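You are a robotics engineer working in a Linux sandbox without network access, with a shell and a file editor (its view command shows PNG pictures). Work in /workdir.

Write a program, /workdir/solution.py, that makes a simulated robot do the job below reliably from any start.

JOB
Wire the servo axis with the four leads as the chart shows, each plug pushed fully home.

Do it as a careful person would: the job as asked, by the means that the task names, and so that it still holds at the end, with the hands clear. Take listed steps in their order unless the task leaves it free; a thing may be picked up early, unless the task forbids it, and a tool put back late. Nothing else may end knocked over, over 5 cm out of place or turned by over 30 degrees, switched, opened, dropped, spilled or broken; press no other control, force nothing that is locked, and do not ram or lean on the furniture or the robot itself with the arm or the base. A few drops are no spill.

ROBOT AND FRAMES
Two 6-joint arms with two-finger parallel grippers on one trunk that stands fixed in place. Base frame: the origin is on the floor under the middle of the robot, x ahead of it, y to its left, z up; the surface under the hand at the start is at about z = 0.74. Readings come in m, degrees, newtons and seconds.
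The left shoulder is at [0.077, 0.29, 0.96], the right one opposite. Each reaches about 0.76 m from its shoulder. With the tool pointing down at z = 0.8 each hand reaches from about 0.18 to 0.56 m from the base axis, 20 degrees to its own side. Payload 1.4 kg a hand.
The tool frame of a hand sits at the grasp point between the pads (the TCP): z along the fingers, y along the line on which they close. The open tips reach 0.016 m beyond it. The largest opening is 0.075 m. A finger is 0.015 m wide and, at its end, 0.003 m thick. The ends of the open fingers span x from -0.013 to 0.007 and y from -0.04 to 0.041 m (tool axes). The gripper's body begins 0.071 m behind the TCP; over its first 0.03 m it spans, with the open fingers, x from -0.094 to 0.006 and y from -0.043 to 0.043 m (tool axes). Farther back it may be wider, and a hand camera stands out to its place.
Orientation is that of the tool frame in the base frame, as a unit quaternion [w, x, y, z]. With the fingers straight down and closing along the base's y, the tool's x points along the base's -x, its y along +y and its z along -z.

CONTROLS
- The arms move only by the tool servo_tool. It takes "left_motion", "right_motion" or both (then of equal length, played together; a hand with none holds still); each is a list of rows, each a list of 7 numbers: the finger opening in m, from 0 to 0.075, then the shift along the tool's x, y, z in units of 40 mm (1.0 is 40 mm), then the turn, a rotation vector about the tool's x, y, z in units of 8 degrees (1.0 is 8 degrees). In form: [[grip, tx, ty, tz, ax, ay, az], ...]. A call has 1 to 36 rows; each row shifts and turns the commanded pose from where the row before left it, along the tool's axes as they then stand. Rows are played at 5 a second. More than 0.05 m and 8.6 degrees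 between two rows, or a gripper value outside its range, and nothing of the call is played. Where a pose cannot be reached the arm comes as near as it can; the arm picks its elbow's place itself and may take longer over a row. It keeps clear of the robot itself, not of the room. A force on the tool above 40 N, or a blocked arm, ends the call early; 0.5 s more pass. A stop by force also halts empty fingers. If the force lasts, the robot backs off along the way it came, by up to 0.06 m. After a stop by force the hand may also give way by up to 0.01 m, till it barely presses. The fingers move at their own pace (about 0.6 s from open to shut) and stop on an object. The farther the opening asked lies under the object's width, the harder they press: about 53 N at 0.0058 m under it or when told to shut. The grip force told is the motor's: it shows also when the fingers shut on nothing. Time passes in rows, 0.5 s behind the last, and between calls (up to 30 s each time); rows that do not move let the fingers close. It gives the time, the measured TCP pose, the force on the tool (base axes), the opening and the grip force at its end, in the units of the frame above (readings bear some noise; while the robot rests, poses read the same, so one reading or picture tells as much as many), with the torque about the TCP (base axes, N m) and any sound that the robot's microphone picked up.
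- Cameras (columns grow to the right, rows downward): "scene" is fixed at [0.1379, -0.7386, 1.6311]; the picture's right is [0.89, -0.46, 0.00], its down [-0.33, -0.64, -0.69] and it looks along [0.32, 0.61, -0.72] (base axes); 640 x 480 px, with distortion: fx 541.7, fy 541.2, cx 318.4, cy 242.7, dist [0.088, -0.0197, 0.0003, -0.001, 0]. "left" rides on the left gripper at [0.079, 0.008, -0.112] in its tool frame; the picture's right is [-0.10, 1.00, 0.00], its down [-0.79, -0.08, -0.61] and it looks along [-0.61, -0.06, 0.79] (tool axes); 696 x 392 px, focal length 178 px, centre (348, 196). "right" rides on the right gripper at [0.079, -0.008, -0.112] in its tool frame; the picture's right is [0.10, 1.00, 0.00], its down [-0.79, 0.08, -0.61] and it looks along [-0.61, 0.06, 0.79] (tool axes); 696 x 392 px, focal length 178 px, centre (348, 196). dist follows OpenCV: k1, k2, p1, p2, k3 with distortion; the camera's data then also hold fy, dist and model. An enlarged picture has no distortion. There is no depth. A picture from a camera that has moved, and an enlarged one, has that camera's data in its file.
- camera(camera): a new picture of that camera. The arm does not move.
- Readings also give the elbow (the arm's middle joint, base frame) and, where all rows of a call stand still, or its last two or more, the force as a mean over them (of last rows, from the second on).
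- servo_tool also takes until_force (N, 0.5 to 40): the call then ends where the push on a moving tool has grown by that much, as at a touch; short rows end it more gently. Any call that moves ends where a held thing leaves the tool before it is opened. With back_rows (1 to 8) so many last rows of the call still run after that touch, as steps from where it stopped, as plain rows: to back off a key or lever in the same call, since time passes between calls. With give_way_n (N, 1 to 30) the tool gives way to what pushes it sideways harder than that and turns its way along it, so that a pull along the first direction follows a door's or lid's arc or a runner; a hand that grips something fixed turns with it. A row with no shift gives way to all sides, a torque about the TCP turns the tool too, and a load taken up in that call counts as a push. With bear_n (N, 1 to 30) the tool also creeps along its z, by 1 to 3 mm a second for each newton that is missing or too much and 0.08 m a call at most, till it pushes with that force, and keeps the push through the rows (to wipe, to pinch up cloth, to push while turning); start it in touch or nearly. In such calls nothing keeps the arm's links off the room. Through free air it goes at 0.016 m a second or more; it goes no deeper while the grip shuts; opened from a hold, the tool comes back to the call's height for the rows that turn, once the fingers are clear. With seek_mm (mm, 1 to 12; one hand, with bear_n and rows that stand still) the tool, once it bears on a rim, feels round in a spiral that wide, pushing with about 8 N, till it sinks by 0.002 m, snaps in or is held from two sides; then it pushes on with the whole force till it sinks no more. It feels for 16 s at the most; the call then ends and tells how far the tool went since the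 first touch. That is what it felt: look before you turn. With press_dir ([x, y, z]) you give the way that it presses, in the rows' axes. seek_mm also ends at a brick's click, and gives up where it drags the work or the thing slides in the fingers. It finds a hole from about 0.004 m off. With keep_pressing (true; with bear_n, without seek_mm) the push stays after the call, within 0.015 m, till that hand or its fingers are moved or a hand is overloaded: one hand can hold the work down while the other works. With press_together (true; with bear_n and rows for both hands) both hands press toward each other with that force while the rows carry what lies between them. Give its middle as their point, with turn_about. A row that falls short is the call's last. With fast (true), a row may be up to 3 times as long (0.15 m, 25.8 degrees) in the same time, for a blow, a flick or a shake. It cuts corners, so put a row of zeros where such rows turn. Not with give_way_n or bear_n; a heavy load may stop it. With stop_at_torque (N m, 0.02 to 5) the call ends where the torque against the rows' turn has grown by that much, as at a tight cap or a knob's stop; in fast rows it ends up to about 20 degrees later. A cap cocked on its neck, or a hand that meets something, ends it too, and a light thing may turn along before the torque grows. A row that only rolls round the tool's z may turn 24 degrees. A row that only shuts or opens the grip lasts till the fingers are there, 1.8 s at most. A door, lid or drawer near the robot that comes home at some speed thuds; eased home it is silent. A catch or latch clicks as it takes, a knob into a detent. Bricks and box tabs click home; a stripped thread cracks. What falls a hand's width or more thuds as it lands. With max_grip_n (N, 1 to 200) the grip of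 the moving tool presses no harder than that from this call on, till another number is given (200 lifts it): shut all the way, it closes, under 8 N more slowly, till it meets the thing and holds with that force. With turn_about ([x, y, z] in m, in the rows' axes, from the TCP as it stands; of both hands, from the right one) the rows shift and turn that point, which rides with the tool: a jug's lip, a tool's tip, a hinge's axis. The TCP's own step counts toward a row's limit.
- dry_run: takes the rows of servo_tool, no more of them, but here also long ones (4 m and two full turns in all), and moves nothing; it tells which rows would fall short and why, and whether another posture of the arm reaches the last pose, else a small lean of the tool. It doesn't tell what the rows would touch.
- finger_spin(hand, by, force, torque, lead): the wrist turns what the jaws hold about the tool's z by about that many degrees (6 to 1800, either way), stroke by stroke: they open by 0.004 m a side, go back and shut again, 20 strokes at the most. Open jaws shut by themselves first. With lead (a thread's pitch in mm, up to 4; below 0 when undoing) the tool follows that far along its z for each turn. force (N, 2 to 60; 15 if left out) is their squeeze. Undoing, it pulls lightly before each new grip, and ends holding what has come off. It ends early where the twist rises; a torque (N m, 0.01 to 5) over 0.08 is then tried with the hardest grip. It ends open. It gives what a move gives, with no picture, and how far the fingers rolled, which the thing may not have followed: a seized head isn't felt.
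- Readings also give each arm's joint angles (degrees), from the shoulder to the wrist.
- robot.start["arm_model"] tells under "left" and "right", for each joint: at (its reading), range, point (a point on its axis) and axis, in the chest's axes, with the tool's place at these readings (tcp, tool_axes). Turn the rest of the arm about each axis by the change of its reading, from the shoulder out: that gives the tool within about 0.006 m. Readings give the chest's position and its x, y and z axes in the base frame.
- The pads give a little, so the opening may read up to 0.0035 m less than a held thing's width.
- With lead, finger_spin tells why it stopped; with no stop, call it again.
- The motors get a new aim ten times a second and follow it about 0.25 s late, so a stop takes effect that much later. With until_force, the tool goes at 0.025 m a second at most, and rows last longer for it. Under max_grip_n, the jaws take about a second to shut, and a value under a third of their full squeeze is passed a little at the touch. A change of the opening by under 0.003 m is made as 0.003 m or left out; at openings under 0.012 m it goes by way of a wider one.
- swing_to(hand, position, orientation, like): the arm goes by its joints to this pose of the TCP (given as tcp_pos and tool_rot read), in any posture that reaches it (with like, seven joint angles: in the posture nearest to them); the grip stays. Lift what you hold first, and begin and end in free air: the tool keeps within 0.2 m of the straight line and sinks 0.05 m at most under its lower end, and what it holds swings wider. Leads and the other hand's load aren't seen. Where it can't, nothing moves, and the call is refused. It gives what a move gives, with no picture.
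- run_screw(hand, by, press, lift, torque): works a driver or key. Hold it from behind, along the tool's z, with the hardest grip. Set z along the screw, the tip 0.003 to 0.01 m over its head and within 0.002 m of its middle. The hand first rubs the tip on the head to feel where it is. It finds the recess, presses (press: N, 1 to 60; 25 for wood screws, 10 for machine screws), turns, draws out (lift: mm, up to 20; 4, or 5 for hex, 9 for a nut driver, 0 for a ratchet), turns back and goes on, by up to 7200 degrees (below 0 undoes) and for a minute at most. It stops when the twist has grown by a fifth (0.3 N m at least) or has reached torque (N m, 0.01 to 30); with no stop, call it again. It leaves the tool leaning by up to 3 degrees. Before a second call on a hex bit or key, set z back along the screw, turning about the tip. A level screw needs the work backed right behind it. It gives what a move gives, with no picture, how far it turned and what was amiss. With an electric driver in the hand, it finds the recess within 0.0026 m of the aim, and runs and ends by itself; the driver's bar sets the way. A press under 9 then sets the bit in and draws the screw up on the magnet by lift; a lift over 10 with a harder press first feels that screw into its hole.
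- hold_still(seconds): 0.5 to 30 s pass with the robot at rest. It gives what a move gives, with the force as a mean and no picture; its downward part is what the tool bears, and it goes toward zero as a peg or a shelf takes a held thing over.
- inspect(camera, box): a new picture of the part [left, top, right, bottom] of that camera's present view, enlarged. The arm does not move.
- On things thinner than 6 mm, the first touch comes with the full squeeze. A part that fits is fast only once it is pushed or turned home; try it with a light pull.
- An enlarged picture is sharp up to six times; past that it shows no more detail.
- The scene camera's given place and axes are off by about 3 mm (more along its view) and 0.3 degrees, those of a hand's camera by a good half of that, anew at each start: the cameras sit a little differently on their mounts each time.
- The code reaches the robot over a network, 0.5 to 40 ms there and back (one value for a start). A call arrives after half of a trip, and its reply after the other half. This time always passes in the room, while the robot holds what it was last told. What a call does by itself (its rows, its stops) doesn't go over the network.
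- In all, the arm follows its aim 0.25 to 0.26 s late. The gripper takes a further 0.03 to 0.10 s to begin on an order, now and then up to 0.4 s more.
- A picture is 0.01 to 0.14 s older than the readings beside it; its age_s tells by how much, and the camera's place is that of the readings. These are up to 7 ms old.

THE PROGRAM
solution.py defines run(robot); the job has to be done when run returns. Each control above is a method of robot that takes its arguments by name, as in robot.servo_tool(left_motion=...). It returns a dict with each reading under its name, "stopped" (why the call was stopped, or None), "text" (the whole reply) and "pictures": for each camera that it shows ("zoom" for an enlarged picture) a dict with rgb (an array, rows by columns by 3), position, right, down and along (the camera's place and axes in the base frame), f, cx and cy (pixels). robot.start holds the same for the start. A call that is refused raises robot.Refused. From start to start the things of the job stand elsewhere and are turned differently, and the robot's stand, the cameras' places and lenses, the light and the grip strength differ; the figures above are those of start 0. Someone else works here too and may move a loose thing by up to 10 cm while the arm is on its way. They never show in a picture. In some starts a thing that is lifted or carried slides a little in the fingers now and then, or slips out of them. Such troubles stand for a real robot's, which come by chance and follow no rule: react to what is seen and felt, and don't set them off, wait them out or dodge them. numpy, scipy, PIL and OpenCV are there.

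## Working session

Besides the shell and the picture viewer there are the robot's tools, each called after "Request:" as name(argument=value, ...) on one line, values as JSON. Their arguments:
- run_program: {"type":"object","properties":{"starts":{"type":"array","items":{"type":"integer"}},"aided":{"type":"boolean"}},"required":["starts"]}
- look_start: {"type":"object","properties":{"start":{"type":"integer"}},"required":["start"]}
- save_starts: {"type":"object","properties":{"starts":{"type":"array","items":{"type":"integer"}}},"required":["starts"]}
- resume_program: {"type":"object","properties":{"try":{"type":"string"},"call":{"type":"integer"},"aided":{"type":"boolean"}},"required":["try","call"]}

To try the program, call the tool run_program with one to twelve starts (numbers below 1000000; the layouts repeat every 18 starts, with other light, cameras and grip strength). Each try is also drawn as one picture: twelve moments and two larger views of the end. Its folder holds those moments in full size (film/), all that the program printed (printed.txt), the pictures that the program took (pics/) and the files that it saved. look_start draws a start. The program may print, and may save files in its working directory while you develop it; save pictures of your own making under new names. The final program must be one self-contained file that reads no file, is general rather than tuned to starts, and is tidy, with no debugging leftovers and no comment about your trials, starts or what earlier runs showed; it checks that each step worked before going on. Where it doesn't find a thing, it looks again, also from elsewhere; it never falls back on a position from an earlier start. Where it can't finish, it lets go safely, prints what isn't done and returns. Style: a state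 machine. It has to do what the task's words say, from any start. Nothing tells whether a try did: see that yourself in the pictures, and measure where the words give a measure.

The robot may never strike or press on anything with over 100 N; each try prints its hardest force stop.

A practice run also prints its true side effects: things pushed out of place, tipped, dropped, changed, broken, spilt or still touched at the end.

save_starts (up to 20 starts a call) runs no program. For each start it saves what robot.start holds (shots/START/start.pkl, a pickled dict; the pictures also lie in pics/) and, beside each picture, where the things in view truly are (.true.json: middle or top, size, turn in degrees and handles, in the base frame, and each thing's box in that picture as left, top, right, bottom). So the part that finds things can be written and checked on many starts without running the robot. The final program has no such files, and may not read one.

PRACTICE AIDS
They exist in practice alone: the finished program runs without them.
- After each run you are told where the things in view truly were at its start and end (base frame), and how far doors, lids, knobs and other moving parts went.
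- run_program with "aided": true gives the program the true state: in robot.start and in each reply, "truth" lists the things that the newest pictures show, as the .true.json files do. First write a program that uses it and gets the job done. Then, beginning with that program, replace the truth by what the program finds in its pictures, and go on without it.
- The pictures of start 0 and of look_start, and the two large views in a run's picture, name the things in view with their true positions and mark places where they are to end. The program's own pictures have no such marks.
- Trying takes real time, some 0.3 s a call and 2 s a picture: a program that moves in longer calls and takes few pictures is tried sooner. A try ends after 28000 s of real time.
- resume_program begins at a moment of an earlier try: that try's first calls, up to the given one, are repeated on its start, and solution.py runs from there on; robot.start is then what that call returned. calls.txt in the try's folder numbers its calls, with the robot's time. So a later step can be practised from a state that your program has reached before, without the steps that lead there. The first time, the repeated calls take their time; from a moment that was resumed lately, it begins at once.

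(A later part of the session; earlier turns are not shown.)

```bash
cd /workdir && ls && ls dev src && wc -l src/*.py solution.py && cat dev/build.sh && cat dev/p3.py dev/p1.py
```

```text
dev
pics
runs
shots
solution.py
src
start0
v
dev:
base.py
build.sh
cal0.py
cal1.py
cal2.py
cal3.py
cal4.py
cal5.py
cal6.py
cal7.py
devlog.py
e1.py
e10.py
e11.py
e12.py
e13.py
e14.py
e15.py
e16.py
e2.py
e3.py
e4.py
e5.py
e6.py
e7.py
e8.py
e9.py
face_ba.pkl
face_ba2.pkl
face_poses.pkl
face_socks.pkl
heldset.pkl
layouts.pkl
lib.py
mont.py
off.py
old_40_plug.py
old_70_job.py
p1.py
p2.py
p3.py
reach.py
row.npy
sm.py
src_029
t_dims.py
t_disc.py
t_err.py
t_find.py
t_fric.py
t_held.py
t_held2.py
t_held3.py
t_heldset.py
t_lie.py
t_map.py
t_model.py
t_panel.py
t_panel2.py
t_plan.py
t_plug0.py
t_proud.py
t_show.py
t_slide.py
t_stat.py
t_stiff.py
t_stiff2.py
t_tmp.py
t_wide.py
t_x.py
tp.py
tr.sh
x1.py
x2.py
x3.py

src:
10_geometry.py
20_view.py
30_panel.py
40_plug.py
42_chart.py
45_room.py
50_arm.py
60_plan.py
70_job.py
   159 src/10_geometry.py
    67 src/20_view.py
   183 src/30_panel.py
   350 src/40_plug.py
    46 src/42_chart.py
    59 src/45_room.py
   170 src/50_arm.py
   128 src/60_plan.py
   763 src/70_job.py
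  2050 solution.py
  3975 total
#!/bin/bash
# usage: dev/build.sh  (final)   |   dev/build.sh dev [patch.py]  (with logging)
cd /workdir
if [ -n "$1" ]; then shift; cat src/[0-9]*.py dev/devlog.py "$@" > solution.py; else cat src/[0-9]*.py > solution.py; fi
python3 -m py_compile solution.py && rm -rf __pycache__
SETBACKS = 14
WATCHDOG = 1350
_ls = Wiring.list_sockets
def _left(self, wiring):
    _ls(self, wiring); self.sockets = [s for s in self.sockets if s.arm.side == 'left']
Wiring.list_sockets = _left
SETBACKS = 14
```

```bash
cd /workdir && cat src/70_job.py
```

```text
# ---------------------------------------------------------------- the job

# where the hand looks at the panel from to calibrate itself: place (from the row's middle, toward
# the arm's own side), heading, tilt and lean, and the place along the row that it looks at
SIGHTINGS = (((-0.12, 0.22, 0.11), -45, 35, 0, 0.08), ((-0.06, 0.26, 0.12), 0, 10, 0, 0.17),
             ((-0.14, 0.10, 0.17), 0, 18, -20, 0.06), ((-0.09, 0.10, 0.08), 0, 45, 22, 0.08),
             ((-0.10, 0.04, 0.10), 28, 25, 0, 0.09), ((-0.06, -0.06, 0.07), 0, 45, 0, -0.05))
STANDOFF = 0.025
RUN_UP = 0.015
TOUCH = 6
PECKS = 10
PUSHES = (6, 12, 16, 19, 22, 25, 27)
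SETBACKS = 24


class Socket:
    """A socket that the chart wants a plug in; its twin takes the lead's other end.

    The arm on the lead's side fetches the plug. It plugs it in too, unless the socket is beyond its reach.
    """

    def __init__(self, name, kind, arm):
        self.name, self.kind, self.arm, self.plugger, self.twin = name, kind, arm, arm, None
        self.y = SOCKETS[name][0] * MM
        self.offset = pose([0, self.y, 0])
        self.done, self.checked, self.allowance = False, False, 0.9 * MM
        self.setbacks, self.tows, self.layings = 0, 0, []


class Wiring:
    """The state machine. Each state is a method that returns the next one."""

    def __init__(self, robot):
        self.link = Link(robot)
        self.arms = [Arm(self.link, side) for side in ("left", "right")]
        self.room, self.drawing = Room(), Panel()
        self.panel, self.sockets, self.socket = None, [], None
        self.plug = self.grasp = self.held = self.mouth = self.anchor = None
        self.towing = self.laid = self.entered = False
        self.misfits = self.errors = 0
        self.clutter, self.cables, self.failed_grasps, self.failed_pinches = [], [], [], []

    def run(self):
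        state = self.survey
        while state:
            try:
                state = state()
            except Exception as error:
                state = self.recover(state, error)

    def recover(self, state, error):
        """The state to go on with after a refused call or a computation that broke down."""
        self.errors += 1
        print(f"The step '{state.__name__}' failed: {error}")
        if state == self.finish or self.errors > 9:
            return self.report
        if self.socket is None:
            return self.survey if self.errors < 3 else self.finish
        if self.errors > 6:
            for socket in self.sockets:
                socket.setbacks = SETBACKS
        return self.setback(self.choose if self.held is None else self.let_go, "starting afresh")

    # ---- moving and bookkeeping

    @property
    def kind(self):
        return self.socket.kind

    @property
    def home(self):
        return self.panel @ self.socket.offset

    @property
    def outward(self):
        """The sign of y toward the side that the lead comes from."""
        return self.socket.arm.sign

    @property
    def row_end(self):
        return ROW_MIDDLE + self.outward * ROW_HALF

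    @property
    def pivot(self):
        """The place on the table about which the lead swings once its other end is plugged in."""
        return carry(self.panel, [-0.05, self.socket.twin.y, -SOCKET_HEIGHT])

    @property
    def load(self):
        return () if self.held is None else carry(inverse(self.held), self.kind.corners)

    def on_panel(self, plug):
        """Where the plug's middle is in the panel's frame."""
        return carry(inverse(self.panel) @ plug, self.kind.middle)

    def go(self, goal, lowest=TRAVEL_Z, pace=0.035, **options):
        poses = route(self.room, self.arm, goal, self.load, lowest, pace)
        arrived = poses is not None and self.arm.play(poses, rest=1, **options)
        if arrived and self.held is None and goal[2, 3] > TRAVEL_Z:
            self.arm.catch_up()
        return arrived

    def look_down(self, point, distance, heading, tilts=(0, 15, 30, 45)):
        return any(self.go(target) for target in vantage(self.room, self.arm, point, distance, heading, tilts))

    def come_down(self, target):
        """Lower the hand from above the pose into it. Among the leads it may pull at any plug."""
        arm = self.arm
        for socket in self.sockets:
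            socket.checked = False
        bias = arm.aim @ inverse(arm.tool)
        return (arm.move(bias @ raised(target, 0.022), bias @ target, pace=0.01)
                and arm.settle(target, 1.5 * MM, tries=3))

    def park(self):
        self.arm.opening = 0.04
        return any(self.go(pose([0.31, self.arm.sign * 0.46, height], tool_axes(self.arm.sign * 45 * DEG, 15 * DEG)))
                   for height in (0.94, 0.92, 0.96))

    def use(self, arm):
        if arm is not self.arm:
            self.park()
            self.arm = arm

    def setback(self, state, why):
        """Count a failed step against the socket and go on with that state, or give the socket up."""
        print(f"{self.socket.name}: {why}.")
        self.socket.setbacks += 1
        if self.socket.setbacks < SETBACKS or state in (self.let_go, self.back_off, self.shift_grip):
            return state
        return self.choose if self.held is None else self.put_down

    # ---- looking

    def see_panel(self, at, zoom, reach):
        view = self.arm.look(at, zoom)
        return view, self.drawing.locate(view, inverse(view.camera) @ self.panel, reach, 4)

    def see_plug(self, place, expected=None):
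        """The pose of the free plug at about that place or borne up above it; None if there is none.

        Where the expected plug is half hidden, it is taken to lie as it did.
        """
        sight = self.arm.camera[:3, 3] - place
        view = self.arm.look(place, np.clip(24 * np.linalg.norm(sight), 2.5, 6))
        for lift in (0, 0.02):
            ground = Ground(view, self.kind, self.room, place + lift * sight / sight[2], 0.03, MM)
            plug = ground.plug(expected)
            if plug is not None and self.room.distances(carry(plug, [self.kind.middle]))[0] > 0:
                return plug
            if expected is not None and lift == 0 and ground.likeness(expected) > -0.1:
                return expected
        return None

    def see_held(self):
        """Measure how the plug sits between the fingers; False if it is no longer there."""
        arm = self.arm
        if abs(arm.reading("grip_width") - self.grasp.width) > 4 * MM:
            return False
        view = arm.look(carry(arm.tool @ inverse(self.held), self.kind.middle), 6)
        seen, clarity = held_plug(view, self.kind, inverse(squared(self.held) @ arm.mount))
        if clarity > 0.38:
            self.held = inverse(arm.mount @ seen)
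        elif self.socket.setbacks < 4:
            self.misfits += 1
        return True

    def see_mouth(self, reach):
        """Measure the socket from the hand; gives where the held plug's tip is in the socket's frame, or None."""
        view, found = self.see_panel(carry(self.arm.tool @ inverse(self.held), [0.01, 0, 0]), 3, reach)
        if not found:
            return None
        self.mouth = view.camera @ found[0] @ self.socket.offset
        return carry(inverse(self.mouth) @ self.arm.tool @ inverse(self.held), [self.kind.nose, 0, 0])

    def see_seat(self):
        """How far the plug stands out of its socket, infinite if it is gone; None if the socket was not seen."""
        gaps, above = [], carry(self.home, [-0.012, 0, 0.013])
        for heading, distance in ((0, 0.2), (20, 0.2), (-20, 0.22)):
            if self.look_down(above, distance, heading * DEG, (30, 40, 20)):
                view, found = self.see_panel(above, 3.5, 12)
                if found:
                    self.mouth = view.camera @ found[0] @ self.socket.offset
                    proud, yaw, clarity = proud_by(view, self.kind, found[0] @ self.socket.offset)
                    gaps.append(proud if clarity > 0.38 else np.inf)
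                    if clarity > 0.38:
                        self.plug = self.mouth @ pose([-proud, 0, 0], level(yaw))
                        if not self.socket.allowance <= proud <= 2 * MM:
                            break
        return min(gaps, default=None)

    # ---- states: getting to know the bench

    def survey(self):
        """Find the devices and the chart, and calibrate each arm against the panel."""
        self.room.put("unseen devices", np.eye(4), (0.42, -0.8, 0.7), (1, 0.8, TABLE_Z + 0.11))
        self.room.put("unseen chart", np.eye(4), (0.58, -0.5, 0.7), (1, 0.5, TABLE_Z + 0.29))
        for self.arm in self.arms:
            self.park()
        calibration, chart = Calibration(self.arms), None
        for arm in self.arms:
            self.use(arm)
            if not self.calibrate(calibration):
                print("The devices were not found.")
                return self.finish
            chart = chart or self.see_chart()
        if chart is None:
            print("The chart could not be read.")
            return self.finish
        self.room.drop("unseen")
        self.room.put("chart", chart[0], (-0.02, -0.23, -0.02), (0.2, 0.23, 0.32))
        self.list_sockets(chart[1])
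        return self.choose

    def calibrate(self, calibration):
        arm, found = self.arm, None
        for y, height, heading in ((-0.04, 0.93, 0), (0.08, 0.96, -10), (0.2, 0.96, -25), (0.3, 0.98, -40)):
            if self.go(pose([0.35, arm.sign * y, height], tool_axes(arm.sign * heading * DEG, 45 * DEG))):
                view = arm.look(carry(arm.camera, [0, -0.4, 1]), 1.8)
                if found := self.drawing.discover(view):
                    break
        if not found:
            return False
        table = np.stack(np.meshgrid(np.linspace(-0.1, -0.02, 20), np.linspace(-0.1, 0.2, 20), -SOCKET_HEIGHT), -1)
        grey = np.median(sample(view.rgb, view.pixels(found[0], table[:, :, 0])), axis=(0, 1))
        arm.balance = grey.mean() / grey
        self.learn(calibration, found)
        for place, heading, tilt, lean, along in SIGHTINGS:
            target = self.panel @ pose(np.multiply(place, (1, arm.sign, 1)) + (0, ROW_MIDDLE, 0),
                                       tool_axes(*np.radians([arm.sign * heading, tilt, arm.sign * lean])))
            if freedom(self.room, arm, target, arm.span) > 0 and self.go(target):
                _, found = self.see_panel(carry(self.panel, [0, ROW_MIDDLE + arm.sign * along, 0]), 2, 25)
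                if found:
                    self.learn(calibration, found)
        return True

    def learn(self, calibration, found):
        calibration.add(self.arm, *found)
        self.panel = calibration.panel
        self.room.drop("unseen devices")
        for index, (left, right, front, back, top) in enumerate(CASES):
            self.room.put(f"device {index}", self.panel, np.array([front, right, -60]) * MM,
                          np.array([back, left, top]) * MM)

    def see_chart(self):
        arm = self.arm
        for y, heading in ((0.02, 0), (0.14, -15), (-0.08, 10)):
            if self.go(self.panel @ pose([-0.08, ROW_MIDDLE + arm.sign * y, 0.24],
                                         tool_axes(arm.sign * heading * DEG, 62 * DEG))):
                if chart := find_chart(arm.look(carry(self.panel, [0.26, ROW_MIDDLE, 0.1]), 2.5)):
                    return chart
        return None

    def list_sockets(self, wiring):
        """Give each lead to the arm on its side. Leads, and the two ends of each, go from the row's middle outward."""
        def outward(name):
            return abs(SOCKETS[name][0] * MM - ROW_MIDDLE)

        for colour in sorted(wiring, key=lambda colour: max(map(outward, wiring[colour]))):
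            names = sorted(wiring[colour], key=outward)
            arm = self.arms[0 if SOCKETS[names[1]][0] * MM > ROW_MIDDLE else 1]
            inner, outer = (Socket(name, KINDS[colour], arm) for name in names)
            inner.twin, outer.twin = outer, inner
            self.sockets += [inner, outer]
            beyond = self.panel @ inner.offset @ pose([0.018, 0, 0]) @ Grasp(inner.kind, False, 46).held
            if arm.kinematics.posture(beyond) is None:
                inner.plugger = next(other for other in self.arms if other is not arm)

    def choose(self):
        """Take up the next socket. When all are filled, look at each of them once more."""
        waiting = [socket for socket in self.sockets if not socket.checked and socket.setbacks < SETBACKS]
        if not waiting:
            return self.finish
        socket = min(waiting, key=lambda socket: (socket.done, socket.arm is not self.arm))
        self.use(socket.arm)
        self.socket, self.plug, self.laid, self.misfits, self.failed_grasps = socket, None, False, 0, []
        return self.check if socket.done else self.find

    # ---- states: fetching a plug

    def lookouts(self):
        """Places where the free plugs may lie, likeliest first, each with a heading to look from."""
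        sign, end, y = self.outward, self.row_end, self.socket.twin.y
        beside = [(0.03, end + sign * 0.1, 70), (-0.09, end + sign * 0.14, 20), (0.17, end + sign * 0.1, 10)]
        before = [(-0.1, y + sign * 0.24, 0), (-0.08, y, 0)]
        places = before + beside if self.socket.twin.done else beside + before
        if self.laid:
            places.insert(0, (*self.on_panel(self.plug)[:2], 0))
        places += [(0.02, end + sign * 0.3, 60), (-0.17, end, 60), (-0.1, y - sign * 0.2, -30), (0.25, end + sign * 0.2, 30)]
        return [(carry(self.panel, [x, y, -SOCKET_HEIGHT]), sign * heading * DEG) for x, y, heading in places]

    def search(self):
        """The lead's free plugs, from as many lookouts as it takes."""
        arm, kind, plugs, self.clutter, self.cables = self.arm, self.kind, [], [], []
        for point, heading in self.lookouts():
            if not self.look_down(point, 0.3, heading):
                continue
            view = arm.look(point, 1.15)
            grounds = {each: Ground(view, each, self.room, point, 0.25, 2 * MM) for each in KINDS.values()}
            spots = {each: ground.thick_spots() for each, ground in grounds.items()}
            self.clutter += [place for places in spots.values() for place in places]
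            self.cables += grounds[kind].cable_spots()
            duds, wanted = [], 1 if self.socket.twin.done else 2
            for place in spots[kind][:8]:
                if any(kind.covers(plug, place) for plug in plugs) or any(math.dist(place, dud) < 0.02 for dud in duds):
                    continue
                plug = self.see_plug(place)
                if plug is None:
                    duds.append(place)
                elif not any(kind.covers(other, carry(plug, kind.middle)) for other in plugs):
                    plugs.append(plug)
                if len(plugs) == wanted:
                    return plugs
            if plugs and self.laid:
                break
        return plugs
< truncated lines 320-484 >
...hand)
                if (self.is_free(*place) and freedom(self.room, arm, goal, self.grasp.opening) > 0.3
                        and (again is None or freedom(self.room, arm, flat @ again.tool, again.opening) > 0.8)):
                    yield place, flat, goal

    def put_down(self):
        """Lay the plug flat on the free table, where it can be taken again from behind."""
        arm = self.arm
        for _, (place, flat, goal) in zip(range(6), self.layings()):
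            if self.go(raised(goal, 0.025), pace=0.025, lowest=TRAVEL_Z - 0.04):
                arm.move(raised(arm.aim, goal[2, 3] - arm.tool[2, 3]), pace=0.008)
                self.plug, self.laid = flat, not self.towing
                if self.towing:
                    self.socket.tows += 1
                    return self.let_go
                self.socket.layings.append(place)
                if len(self.socket.layings) > 4:
                    return self.setback(self.shift_grip, "the plug had to be laid down again")
                return self.shift_grip
            if arm.reading("grip_width") < self.grasp.width / 2:
                break
        if freedom(self.room, arm, self.grounded(arm.aim), self.grasp.opening) > 0:
            self.go(self.grounded(arm.aim), lowest=0, pace=0.01)
        return self.setback(self.let_go, "the plug did not get to the free table")

    def shift_grip(self):
        """Swing the hand behind the plug, with the fingers so little apart that its lead cannot turn it.

        A lead that rises behind the plug is pushed by the hand and spoils the grip; a steeper hand clears it.
        """
        tilt = 33 if len(self.socket.layings) % 3 != 1 and self.grasp.direct and not well_held(self.held, 40) else 46
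        arm, grasp = self.arm, Grasp(self.kind, False, tilt, play=3)
        plug = arm.tool @ inverse(self.held)
        plug = pose([*plug[:2, 3], self.plug[2, 3]], level(heading_of(plug)))
        if (self.grasp.on_side or self.grasp.backward or self.misfits or self.socket.setbacks >= SETBACKS
                or arm is not self.socket.plugger or freedom(self.room, arm, plug @ grasp.tool, grasp.opening) <= 0):
            return self.let_go
        arm.grip(grasp.opening)
        self.held, self.grasp, self.plug = None, Grasp(self.kind, False, tilt), plug
        if not (arm.move(arm.aim @ inverse(arm.tool) @ plug @ grasp.tool, pace=0.02) and arm.settle(plug @ grasp.tool, 1.5 * MM, 3)):
            return self.setback(self.let_go, "the hand did not get behind the plug")
        return self.grip

    def plan_pinch(self, root):
        """A place on the cable and a way to take it: near the plug, or else farthest from the root."""
        def rank(spot):
            if self.plug is None:
                return -math.dist(spot[:3, 3], root)
            return abs(math.dist(spot[:3, 3], carry(self.plug, [-self.kind.length, 0, 0])) - 0.04)

        pinches = [grasp for grasp in Grasp.all(CABLE, False) if not grasp.direct and grasp.cost < 5.5]
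        for spot in sorted(self.cables, key=rank):
            spot[2, 3] = TABLE_Z + CABLE.height / 2
            x, y, _ = carry(inverse(self.panel), spot[:3, 3])
            if (x > TABLE_FRONT + 0.012 and self.outward * (y - ROW_MIDDLE) > -0.12
                    and all(math.dist(spot[:3, 3], old) > 0.02 for old in [root, *self.failed_pinches])
                    and (grasp := best_grasp(self.room, self.arm, spot, pinches, least=0.7))):
                return spot, grasp
        return None, None

    def drag(self):
        """Where no plug can be taken, pinch the cable."""
        arm, self.towing, self.laid = self.arm, not self.socket.twin.done, False
        goal = carry(self.panel, [*self.resting_place()[:2], -SOCKET_HEIGHT])
        spot, grasp = self.plan_pinch(goal if self.towing else self.pivot)
        if grasp is None:
            self.failed_pinches, self.failed_grasps = [], []
            return self.setback(self.find, "no cable to take hold of")
        self.grasp, arm.opening, place = grasp, grasp.opening, spot[:3, 3]
        self.failed_pinches.append(place)
        if not self.hover(raised(spot @ grasp.tool, HOVER)):
            return self.setback(self.drag, "no way to the cable")
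        near = Ground(arm.look(place, 3), self.kind, self.room, place, 0.0, MM, CABLE.height).cable_spots()
        shift = min((each[:3, 3] - place for each in near), key=np.linalg.norm, default=np.zeros(3))
        target = pose(shift) @ spot @ grasp.tool
        if not (freedom(self.room, arm, target, arm.opening) > 0 and self.come_down(target)
                and 1.2 * MM < arm.grip(0.0) < 0.01):
            return self.setback(self.let_go, "the fingers did not close on the cable")
        return self.haul

    def haul(self):
        """Draw the pinched cable toward the free table.

        A lead that is plugged in at one end is lifted and swung round that end, which also lands a hanging plug.
        """
        arm, angle = self.arm, 0.0
        place, goal = carry(arm.aim, [0, 0, 0.016]), carry(self.panel, [*self.resting_place()[:2], 0])
        if self.towing:
            way = (goal - place) * (1, 1, 0)
            way *= min(1, 0.1 / np.linalg.norm(way))
        else:
            now, then = ((point - self.pivot) * (1, 1, 0) for point in (place, goal))
            way = then * max(1, np.linalg.norm(now) / np.linalg.norm(then)) - now
            angle = np.arctan2(np.cross(now, then)[2], now @ then)
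        for share, turning in product((1, 0.7, 0.4), (1, 0.5, 0)):
            end = raised(pose(place + share * way, level(share * turning * angle)) @ pose(-place) @ arm.aim, 0.012)
            if freedom(self.room, arm, end, arm.opening) > 0:
                if self.go(end, lowest=end[2, 3] if self.towing else TRAVEL_Z, pace=0.01, until_force=12):
                    self.failed_pinches, self.failed_grasps = [], []
                break
        return self.let_go

    # ---- states: plugging in

    def room_to_push(self):
        """How deep the hand, as it holds the plug, has room to push it in; 0 if that is too little.

        Where the lead keeps spoiling the grip, part of the way will do: in the socket the plug can be taken better.
        """
        def has_room(depth):
            return freedom(self.room, self.arm, self.home @ pose([depth - self.kind.nose, 0, 0]) @ self.held,
                           self.grasp.parting) > 0

        if not (self.arm is self.socket.plugger and self.grasp.direct and well_held(self.held) and has_room(-STANDOFF)):
            return 0
        return next(filter(has_room, [self.kind.nose] + [5 * MM] * (len(self.socket.layings) > 1)), 0)

    def carry_over(self):
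        """Bring the plug before its socket."""
        goal = self.home @ pose([-self.kind.nose - STANDOFF, 0, 0]) @ self.held
        if not self.go(goal, pace=0.02, lowest=TRAVEL_Z - 0.02):
            return self.setback(self.put_down if self.see_held() else self.let_go, "the plug did not get to the socket")
        return self.align

    def hand_for(self, tip):
        """The tool's pose that holds the plug straight with its tip at that place in the socket's frame."""
        return self.mouth @ pose(np.subtract(tip, [self.kind.nose, 0, 0])) @ self.held

    def pressing(self, forces):
        """Rows that press the plug, where it is, with these forces in the socket's axes."""
        forces = [self.mouth[:3, :3] @ (force if np.ndim(force) else [force, 0, 0]) for force in forces]
        return self.arm.pressing(self.anchor, forces, carry(self.anchor @ inverse(self.held), [0, 0, 0]))

    def peck(self, anchor):
        """Run the plug up to the pose in one even move, lean on it lightly, and see where its tip is."""
        arm, axis = self.arm, self.mouth[:3, 0]
        rows = [arm.aim] if self.anchor is None else self.pressing([TOUCH / 2, 0])
        self.anchor = anchor
        start = pose(-RUN_UP * axis) @ anchor
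        rows += line(rows[-1], start, pace=0.008) + line(start, anchor, pace=0.003)
        arm.play(rows + self.pressing(TOUCH * np.array([0, 0.25, 0.5, 0.75, 1, 1, 1])))
        return self.see_mouth(6)

    def align(self):
        """Look at the plug in the hand and at the socket before it."""
        if not self.see_held():
            return self.setback(self.let_go, "the plug has slipped out")
        self.entered = False
        if self.misfits >= 2 or self.socket.setbacks >= SETBACKS:
            return self.setback(self.put_down, "the plug has to be taken anew")
        if not self.room_to_push():
            return self.setback(self.put_down, "the plug has slid in the fingers")
        if self.see_mouth(15) is None:
            return self.setback(self.put_down, "the socket cannot be made out")
        return self.enter

    def enter(self):
        """Touch the panel above the socket to learn its depth, then try for the mouth till the nose sinks in."""
        self.anchor, self.entered, aim = None, True, np.array([2 * MM, 0, 9 * MM])
        tip = self.peck(self.hand_for(aim))
        if tip is None or abs(tip[0]) > 8 * MM:
            return self.setback(self.back_off, "the panel is not where it was seen")
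        sight = carry(self.held @ self.arm.mount, [0, 0, 0])
        self.held = pose(tip[0] * sight / sight[0]) @ self.held
        tip -= tip[0] * sight / sight[0]
        spots = grid(2, *[np.arange(-4, 4.1, 0.5)] * 2) * MM
        odds = 1 / (1 + (spots[:, 1] / (0.8 * MM)) ** 2 + (spots[:, 2] / (1.3 * MM)) ** 2) ** 2
        for attempt in range(PECKS):
            step = (aim - tip) * (0, 1, 1) * (0.6 if attempt else 1) + spots[np.argmax(odds)] - aim
            aim = spots[np.argmax(odds)]
            tip = self.peck(pose(self.mouth[:3, :3] @ step) @ self.anchor)
            if tip is None:
                break
            if tip[0] > 0.9 * MM:
                self.anchor = self.hand_for(tip * (1, 0.5, 0.5))
                return self.push
            odds *= 1 - 0.8 * np.exp(-np.sum((spots - tip)[:, 1:] ** 2, axis=1) / (1.2 * MM) ** 2)
        self.misfits += 1
        return self.setback(self.back_off, "the nose did not go in")

    def push(self):
        """Push harder and harder, wiggling the plug so that it does not bind, till it snaps home.

        The hand rides up under the push, so the push slants down, the more the higher the hand is seen to be.
        """
        slant, first = np.array([1, 0, -0.2]), None
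        self.link.heard("snap")
        for force in PUSHES:
            ramp = [step * slant for step in np.arange(TOUCH, force, 4.5)]
            sway, angles = (3.5, np.arange(24) * 15 * DEG) if force < 15 else (2.5, np.arange(12) * 30 * DEG)
            wiggle = [force * slant + sway * np.array([0, np.sin(2 * angle), np.sin(3 * angle)]) for angle in angles]
            played = self.arm.play(self.pressing(ramp + wiggle + [force * slant] + ramp[::-1] + [TOUCH * slant] * 2))
            tip = self.see_mouth(8 if played else 20)
            if tip is None:
                break
            self.anchor = self.hand_for(tip * (1, 0.3, 0.3))
            if self.link.heard("snap") or (force > 20 and tip[0] > self.kind.nose - 0.8 * MM):
                return self.release
            if 0 < self.room_to_push() <= min(tip[0], 5 * MM):
                return self.release
            if not played or (force > 10 and tip[0] < 2 * MM):
                break
            first = tip if first is None else first
            slant = np.clip(slant - (tip - first) * (0, 0.08, 0.12) / MM, (1, -0.25, -0.6), (1, 0.25, 0))
        return self.setback(self.back_off, "the plug did not snap home")

    def back_off(self):
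        """Draw the plug back from the panel for another try; if it sticks in the socket, leave it there."""
        self.misfits += 1
        self.arm.play(self.pressing([TOUCH / 2, 0, -3, -6, -9, -9, -9, -6]))
        tip = self.see_mouth(20)
        if tip is not None and tip[0] > 3 * MM and math.hypot(*tip[1:]) < 4 * MM:
            self.anchor = self.hand_for(tip * (1, 0.3, 0.3))
            return self.release
        self.arm.move(self.hand_for([-STANDOFF, 0, 0]), pace=0.012)
        return self.align

    def release(self):
        """Open the fingers and draw them back and up."""
        arm = self.arm
        arm.play(self.pressing([TOUCH, 10, 12, 12, 12, 8, 4, 2, 1]))
        arm.grip(self.grasp.parting)
        self.held = None
        arm.move(pose(-0.02 * self.panel[:3, 0]) @ raised(self.anchor, 0.05), pace=0.01)
        return self.check

    def check(self):
        """Look whether the plug sits right against the panel. One that was pressed in again may sag a little."""
        socket, kind, self.entered = self.socket, self.kind, False
        half = np.array([kind.width, kind.height]) / 2 + MM
        self.room.put(socket.name, self.home, (-kind.length - 0.01, *-half), (0, *half))
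        proud = self.see_seat()
        if proud is None:
            socket.done = True
            return self.setback(self.check, "the socket cannot be made out")
        socket.done = socket.checked = proud < socket.allowance
        if socket.done:
            return self.choose
        self.room.drop(socket.name)
        if proud > kind.nose + 2 * MM:
            return self.setback(self.choose, "the plug has come out")
        socket.allowance = 1.4 * MM if proud < 2 * MM else socket.allowance
        return self.setback(self.regrip, "the plug is not fully home")

    def regrip(self):
        """Take hold again of a plug that stands out of its socket."""
        self.use(self.socket.plugger)
        arm, self.grasp, self.towing, self.entered = self.arm, Grasp(self.kind, False, 46, play=10), False, True
        arm.opening, target = self.grasp.opening, self.plug @ self.grasp.tool
        if (not (self.hover(raised(target, HOVER)) and self.come_down(target))
                or abs(arm.grip(0.0) - self.grasp.width) > 3.5 * MM):
            return self.setback(self.let_go, "the fingers did not close on the plug")
        self.held, self.anchor, standing = self.grasp.held, arm.tool, inverse(self.mouth) @ self.plug
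        if self.see_mouth(15) is None:
            return self.setback(self.let_go, "the socket cannot be made out")
        self.held = guided = inverse(self.mouth @ standing) @ arm.tool
        self.see_held()
        distance, angle = gap(inverse(self.held), inverse(guided))
        if distance > 3 * MM or angle > 7 * DEG:
            self.held = guided
        return self.push

    def finish(self):
        """Take the hands away."""
        for self.arm in self.arms:
            self.park()
        return self.report

    def report(self):
        """Say what is not done."""
        if not self.sockets:
            print("Not done: no lead is plugged in.")
        for socket in self.sockets:
            if not socket.checked:
                print(f"Not done: the {socket.kind.name} lead was not seen home in {socket.name}.")
        return None


def run(robot):
    Wiring(robot).run()
```

```bash
cd /workdir && sed -n 318,488p src/70_job.py
```

```text
                break
        return plugs

    def find(self):
        """Choose a plug of the lead, and a way to take it.

        The plug that has its twin on its outer side goes in first, or the lead would cross itself. A twin that
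        lies beside the devices is towed to the front before that, or it would be dragged against them.
        """
        is_near = self.laid and abs(self.on_panel(self.plug)[1] - self.socket.y) < 0.2
        self.use(self.socket.plugger if is_near else self.socket.arm)
        plugs = self.search()
        plugs = sorted(plugs, key=lambda plug: -self.outward * sum(
            carry(inverse(upright(plug, self.kind)[0]), other[:3, 3])[1] for other in plugs))
        errands = [(plug, False) for plug in plugs]
        if plugs and not self.socket.twin.done and not self.laid and self.socket.tows < 3:
            near = min(plugs, key=lambda plug: self.on_panel(plug)[0])
            errands.insert(0 if self.on_panel(near)[0] > -0.05 else 1, (near, True))
        self.plug = None
        for self.plug, self.towing in errands:
            self.grasp = self.plan_grasp() if len(self.failed_grasps) < 3 else None
            if self.grasp:
                return self.reach
        return self.setback(self.drag, "no plug to take hold of")

    def plan_grasp(self):
        """The best way to take the plug among the other loose things; None too if it hangs at the table's edge.

        A plug has to turn to the panel by way of the outer side, or its lead gets a loop. So one that points
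        past the robot to the inner side is best taken backward, unless it is the lead's last and can go straight in.
        """
        frame, on_side = upright(self.plug, self.kind)
        sunk = carry(frame, self.kind.middle)[2] < TABLE_Z + MM
        if self.on_panel(frame)[0] < TABLE_FRONT + 0.025 * sunk:
            return None
        for index, place in enumerate(self.clutter):
            if not self.kind.covers(self.plug, place):
                self.room.put(f"loose {index}", pose(place), [-6 * MM] * 3, [6 * MM] * 3)
        grasps = [grasp for grasp in Grasp.all(self.kind, on_side) if grasp.manner not in self.failed_grasps]
        if self.outward * heading_of(frame) < -90 * DEG:
            for grasp in grasps:
                grasp.cost += 5 * (not grasp.backward and not (grasp.direct and self.socket.twin.done))
        grasp = best_grasp(self.room, self.arm, frame, grasps)
        self.room.drop("loose")
        return grasp

    def missed(self, state, why):
        self.failed_grasps.append(self.grasp.manner)
        return self.setback(state, why)

    def reach(self):
        """Bring the open fingers round the plug, following it if it has been moved."""
        arm, kind, lost = self.arm, self.kind, False
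        for _ in range(5):
            arm.opening, frame = self.grasp.opening, upright(self.plug, kind)[0]
            hover, place = raised(frame @ self.grasp.tool, HOVER), carry(frame, kind.middle)
            blind = lost or self.room.hides((hover @ arm.mount)[:3, 3], carry(frame, [-kind.length, 0, 0]))
            if not (self.look_down(place, 0.22, heading_of(frame)) if blind else self.hover(hover)):
                return self.missed(self.find, "no way to the plug")
            seen = self.see_plug(place, self.plug)
            if seen is None and not blind:
                lost = True
                continue
            if seen is None:
                self.laid = False
                return self.missed(self.find, "the plug is not where it was")
            self.plug, (moved, on_side) = seen, upright(seen, kind)
            (distance, angle), target = gap(moved, frame), moved @ self.grasp.tool
            if (on_side != self.grasp.on_side or distance > 0.02 or angle > 20 * DEG
                    or freedom(self.room, arm, target, arm.opening) <= 0):
                self.grasp = self.plan_grasp()
                if self.grasp is None:
                    return self.setback(self.drag, "no room for the fingers")
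            elif blind or (distance < 0.008 and angle < 10 * DEG):
                if (not blind or self.hover(raised(target, HOVER))) and self.come_down(target):
                    return self.grip
                return self.missed(self.let_go, "the fingers did not get down")
        return self.missed(self.find, "the plug's place stays unsure")

    def hover(self, goal):
        distance, angle = gap(self.arm.aim, goal)
        return self.go(goal, lowest=TRAVEL_Z if distance > 0.025 or angle > 30 * DEG else 0)

    def grip(self):
        """Close the fingers, lift the plug and see how it is held."""
        arm = self.arm
        if abs(arm.grip(0.0) - self.grasp.width) > 3.5 * MM:
            return self.missed(self.let_go, "the fingers did not close on the plug alone")
        self.held, self.laid, self.misfits = self.grasp.held, False, 0
        self.clutter = [place for place in self.clutter if not self.kind.covers(self.plug, place)]
        if not (arm.move(raised(arm.aim, HOVER), pace=0.012) and self.see_held()):
            return self.missed(self.let_go, "the plug did not come up")
        self.failed_grasps = []
        return self.put_down if self.towing else self.draw_out

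    def let_go(self):
        """Open the fingers, draw them out the way they point, and take them up."""
        arm, self.held = self.arm, None
        arm.grip(self.grasp.opening)
        back = arm.aim @ pose([0, 0, -0.025])
        if freedom(self.room, arm, back, arm.opening) <= 0:
            back = raised(arm.aim, 0.015)
        arm.move(back, raised(back, 0.02), pace=0.012)
        if self.entered:
            return self.check
        return self.find if self.socket.setbacks < SETBACKS else self.choose

    def draw_out(self):
        """Take the plug to the free table before the devices, round the end of their row."""
        arm, sign = self.arm, self.outward
        plug = arm.tool @ inverse(self.held)
        x, y, _ = self.on_panel(plug)
        if x > -0.03 and sign * (y - self.row_end) > 0:
            y = self.row_end + sign * max(sign * (y - self.row_end), 0.06)
            goals = (self.panel @ pose([-0.06, y, 0.02], level(heading)) @ self.held
                     for heading in (heading_of(plug) / 2, heading_of(plug), 0))
            goal = next((goal for goal in goals if freedom(self.room, arm, goal, arm.span) > 0), None)
            if goal is not None and not self.go(goal, pace=0.02, lowest=0):
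                return self.setback(self.put_down if self.see_held() else self.let_go, "the lead did not follow")
        return self.carry_over if self.room_to_push() else self.put_down

    def resting_place(self):
        """Where in the panel's frame, and with what heading, the plug is best laid down.

        A plug that has to be laid down time and again goes where its lead is stretched out, to uncurl it.
        """
        socket, end = self.socket, self.row_end
        if self.towing:
            places = [(-0.15, end, 0.17, 90)]
        elif socket.twin.done:
            places = [(-0.09, socket.twin.y, 0.15, 30), (-0.07, socket.twin.y, 0.23, 70), (-0.13, socket.twin.y, 0.18, 45)]
        else:
            places = [(-0.08, socket.y, 0.12, 15), (-0.07, end, 0.03, 30), (0.08, end, 0.13, 0)]
        x, y, aside, heading = places[len(socket.layings) // 2 % len(places)]
        return x, y + self.outward * aside, self.outward * heading * DEG

    def is_free(self, x, y, heading):
        """Whether a plug may be laid there: within its lead's length, and beside other plugs and loops."""
        middle = carry(self.panel @ pose([x, y, -SOCKET_HEIGHT], level(heading)), self.kind.middle)
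        low, high = sorted((y, y - 0.08 * np.sin(heading)))
        loops = [sorted((socket.y, socket.twin.y)) for socket in self.sockets if socket.done and socket.twin.done]
        return (all(high < right - 0.045 or low > left + 0.045 for right, left in loops)
                and all(math.dist(middle, place) > 0.045 for place in self.clutter)
                and not (self.socket.twin.done and math.hypot(x, y - self.socket.twin.y) > 0.26))

    def grounded(self, tool):
        """The pose straight under the tool's in which the plug or an open finger all but touches the table."""
        lowest = np.r_[self.load, [[0, side * self.grasp.opening / 2, 0.016] for side in (-1, 1)]]
        return raised(tool, TABLE_Z + 1.5 * MM - carry(tool, lowest)[:, 2].min())

    def layings(self):
        """Ways to lay the held plug down, best first: the place, the plug's pose and the tool's pose."""
        arm, kind, best = self.arm, self.kind, self.resting_place()
        rolls = np.radians((55, -55) if self.grasp.on_side else (0, 15, -15)) * (-1) ** len(self.socket.layings)
        turns = np.arange(45, 151, 15) * DEG - abs(best[2]) if self.grasp.backward else np.arange(-60, 91, 30) * DEG
        choices = grid(np.arange(-0.06, 0.05, 0.02), np.arange(-0.12, 0.13, 0.04), turns, rolls)
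        choices = sorted(choices, key=lambda choice: np.sum(
            np.abs(choice - (0, 0, 0, rolls[0])) / (0.02, 0.05, 40 * DEG, np.ptp(rolls) / 3)))
        tilt = -np.arcsin(self.held[2, 0])
        hand = self.held @ pose(axes=turn([0, tilt - np.clip(tilt, -15 * DEG, 46 * DEG), 0]))
        for again in [Grasp(kind, False, tilt) for tilt in (46, 10) if not self.towing] + [None]:
            for *change, roll in choices:
                place = best + np.multiply(change, (1, 1, self.outward))
                if again and any(math.hypot(*(place - old) * (1, 1, 0.06)) < 0.035 for old in self.socket.layings[-2:]):
                    continue
                flat = self.panel @ pose([*place[:2], kind.height / 2 - SOCKET_HEIGHT], level(place[2]))
                goal = self.grounded(flat @ pose(axes=level(0, 0, roll)) @ hand)
                if (self.is_free(*place) and freedom(self.room, arm, goal, self.grasp.opening) > 0.3
                        and (again is None or freedom(self.room, arm, flat @ again.tool, again.opening) > 0.8)):
                    yield place, flat, goal
```

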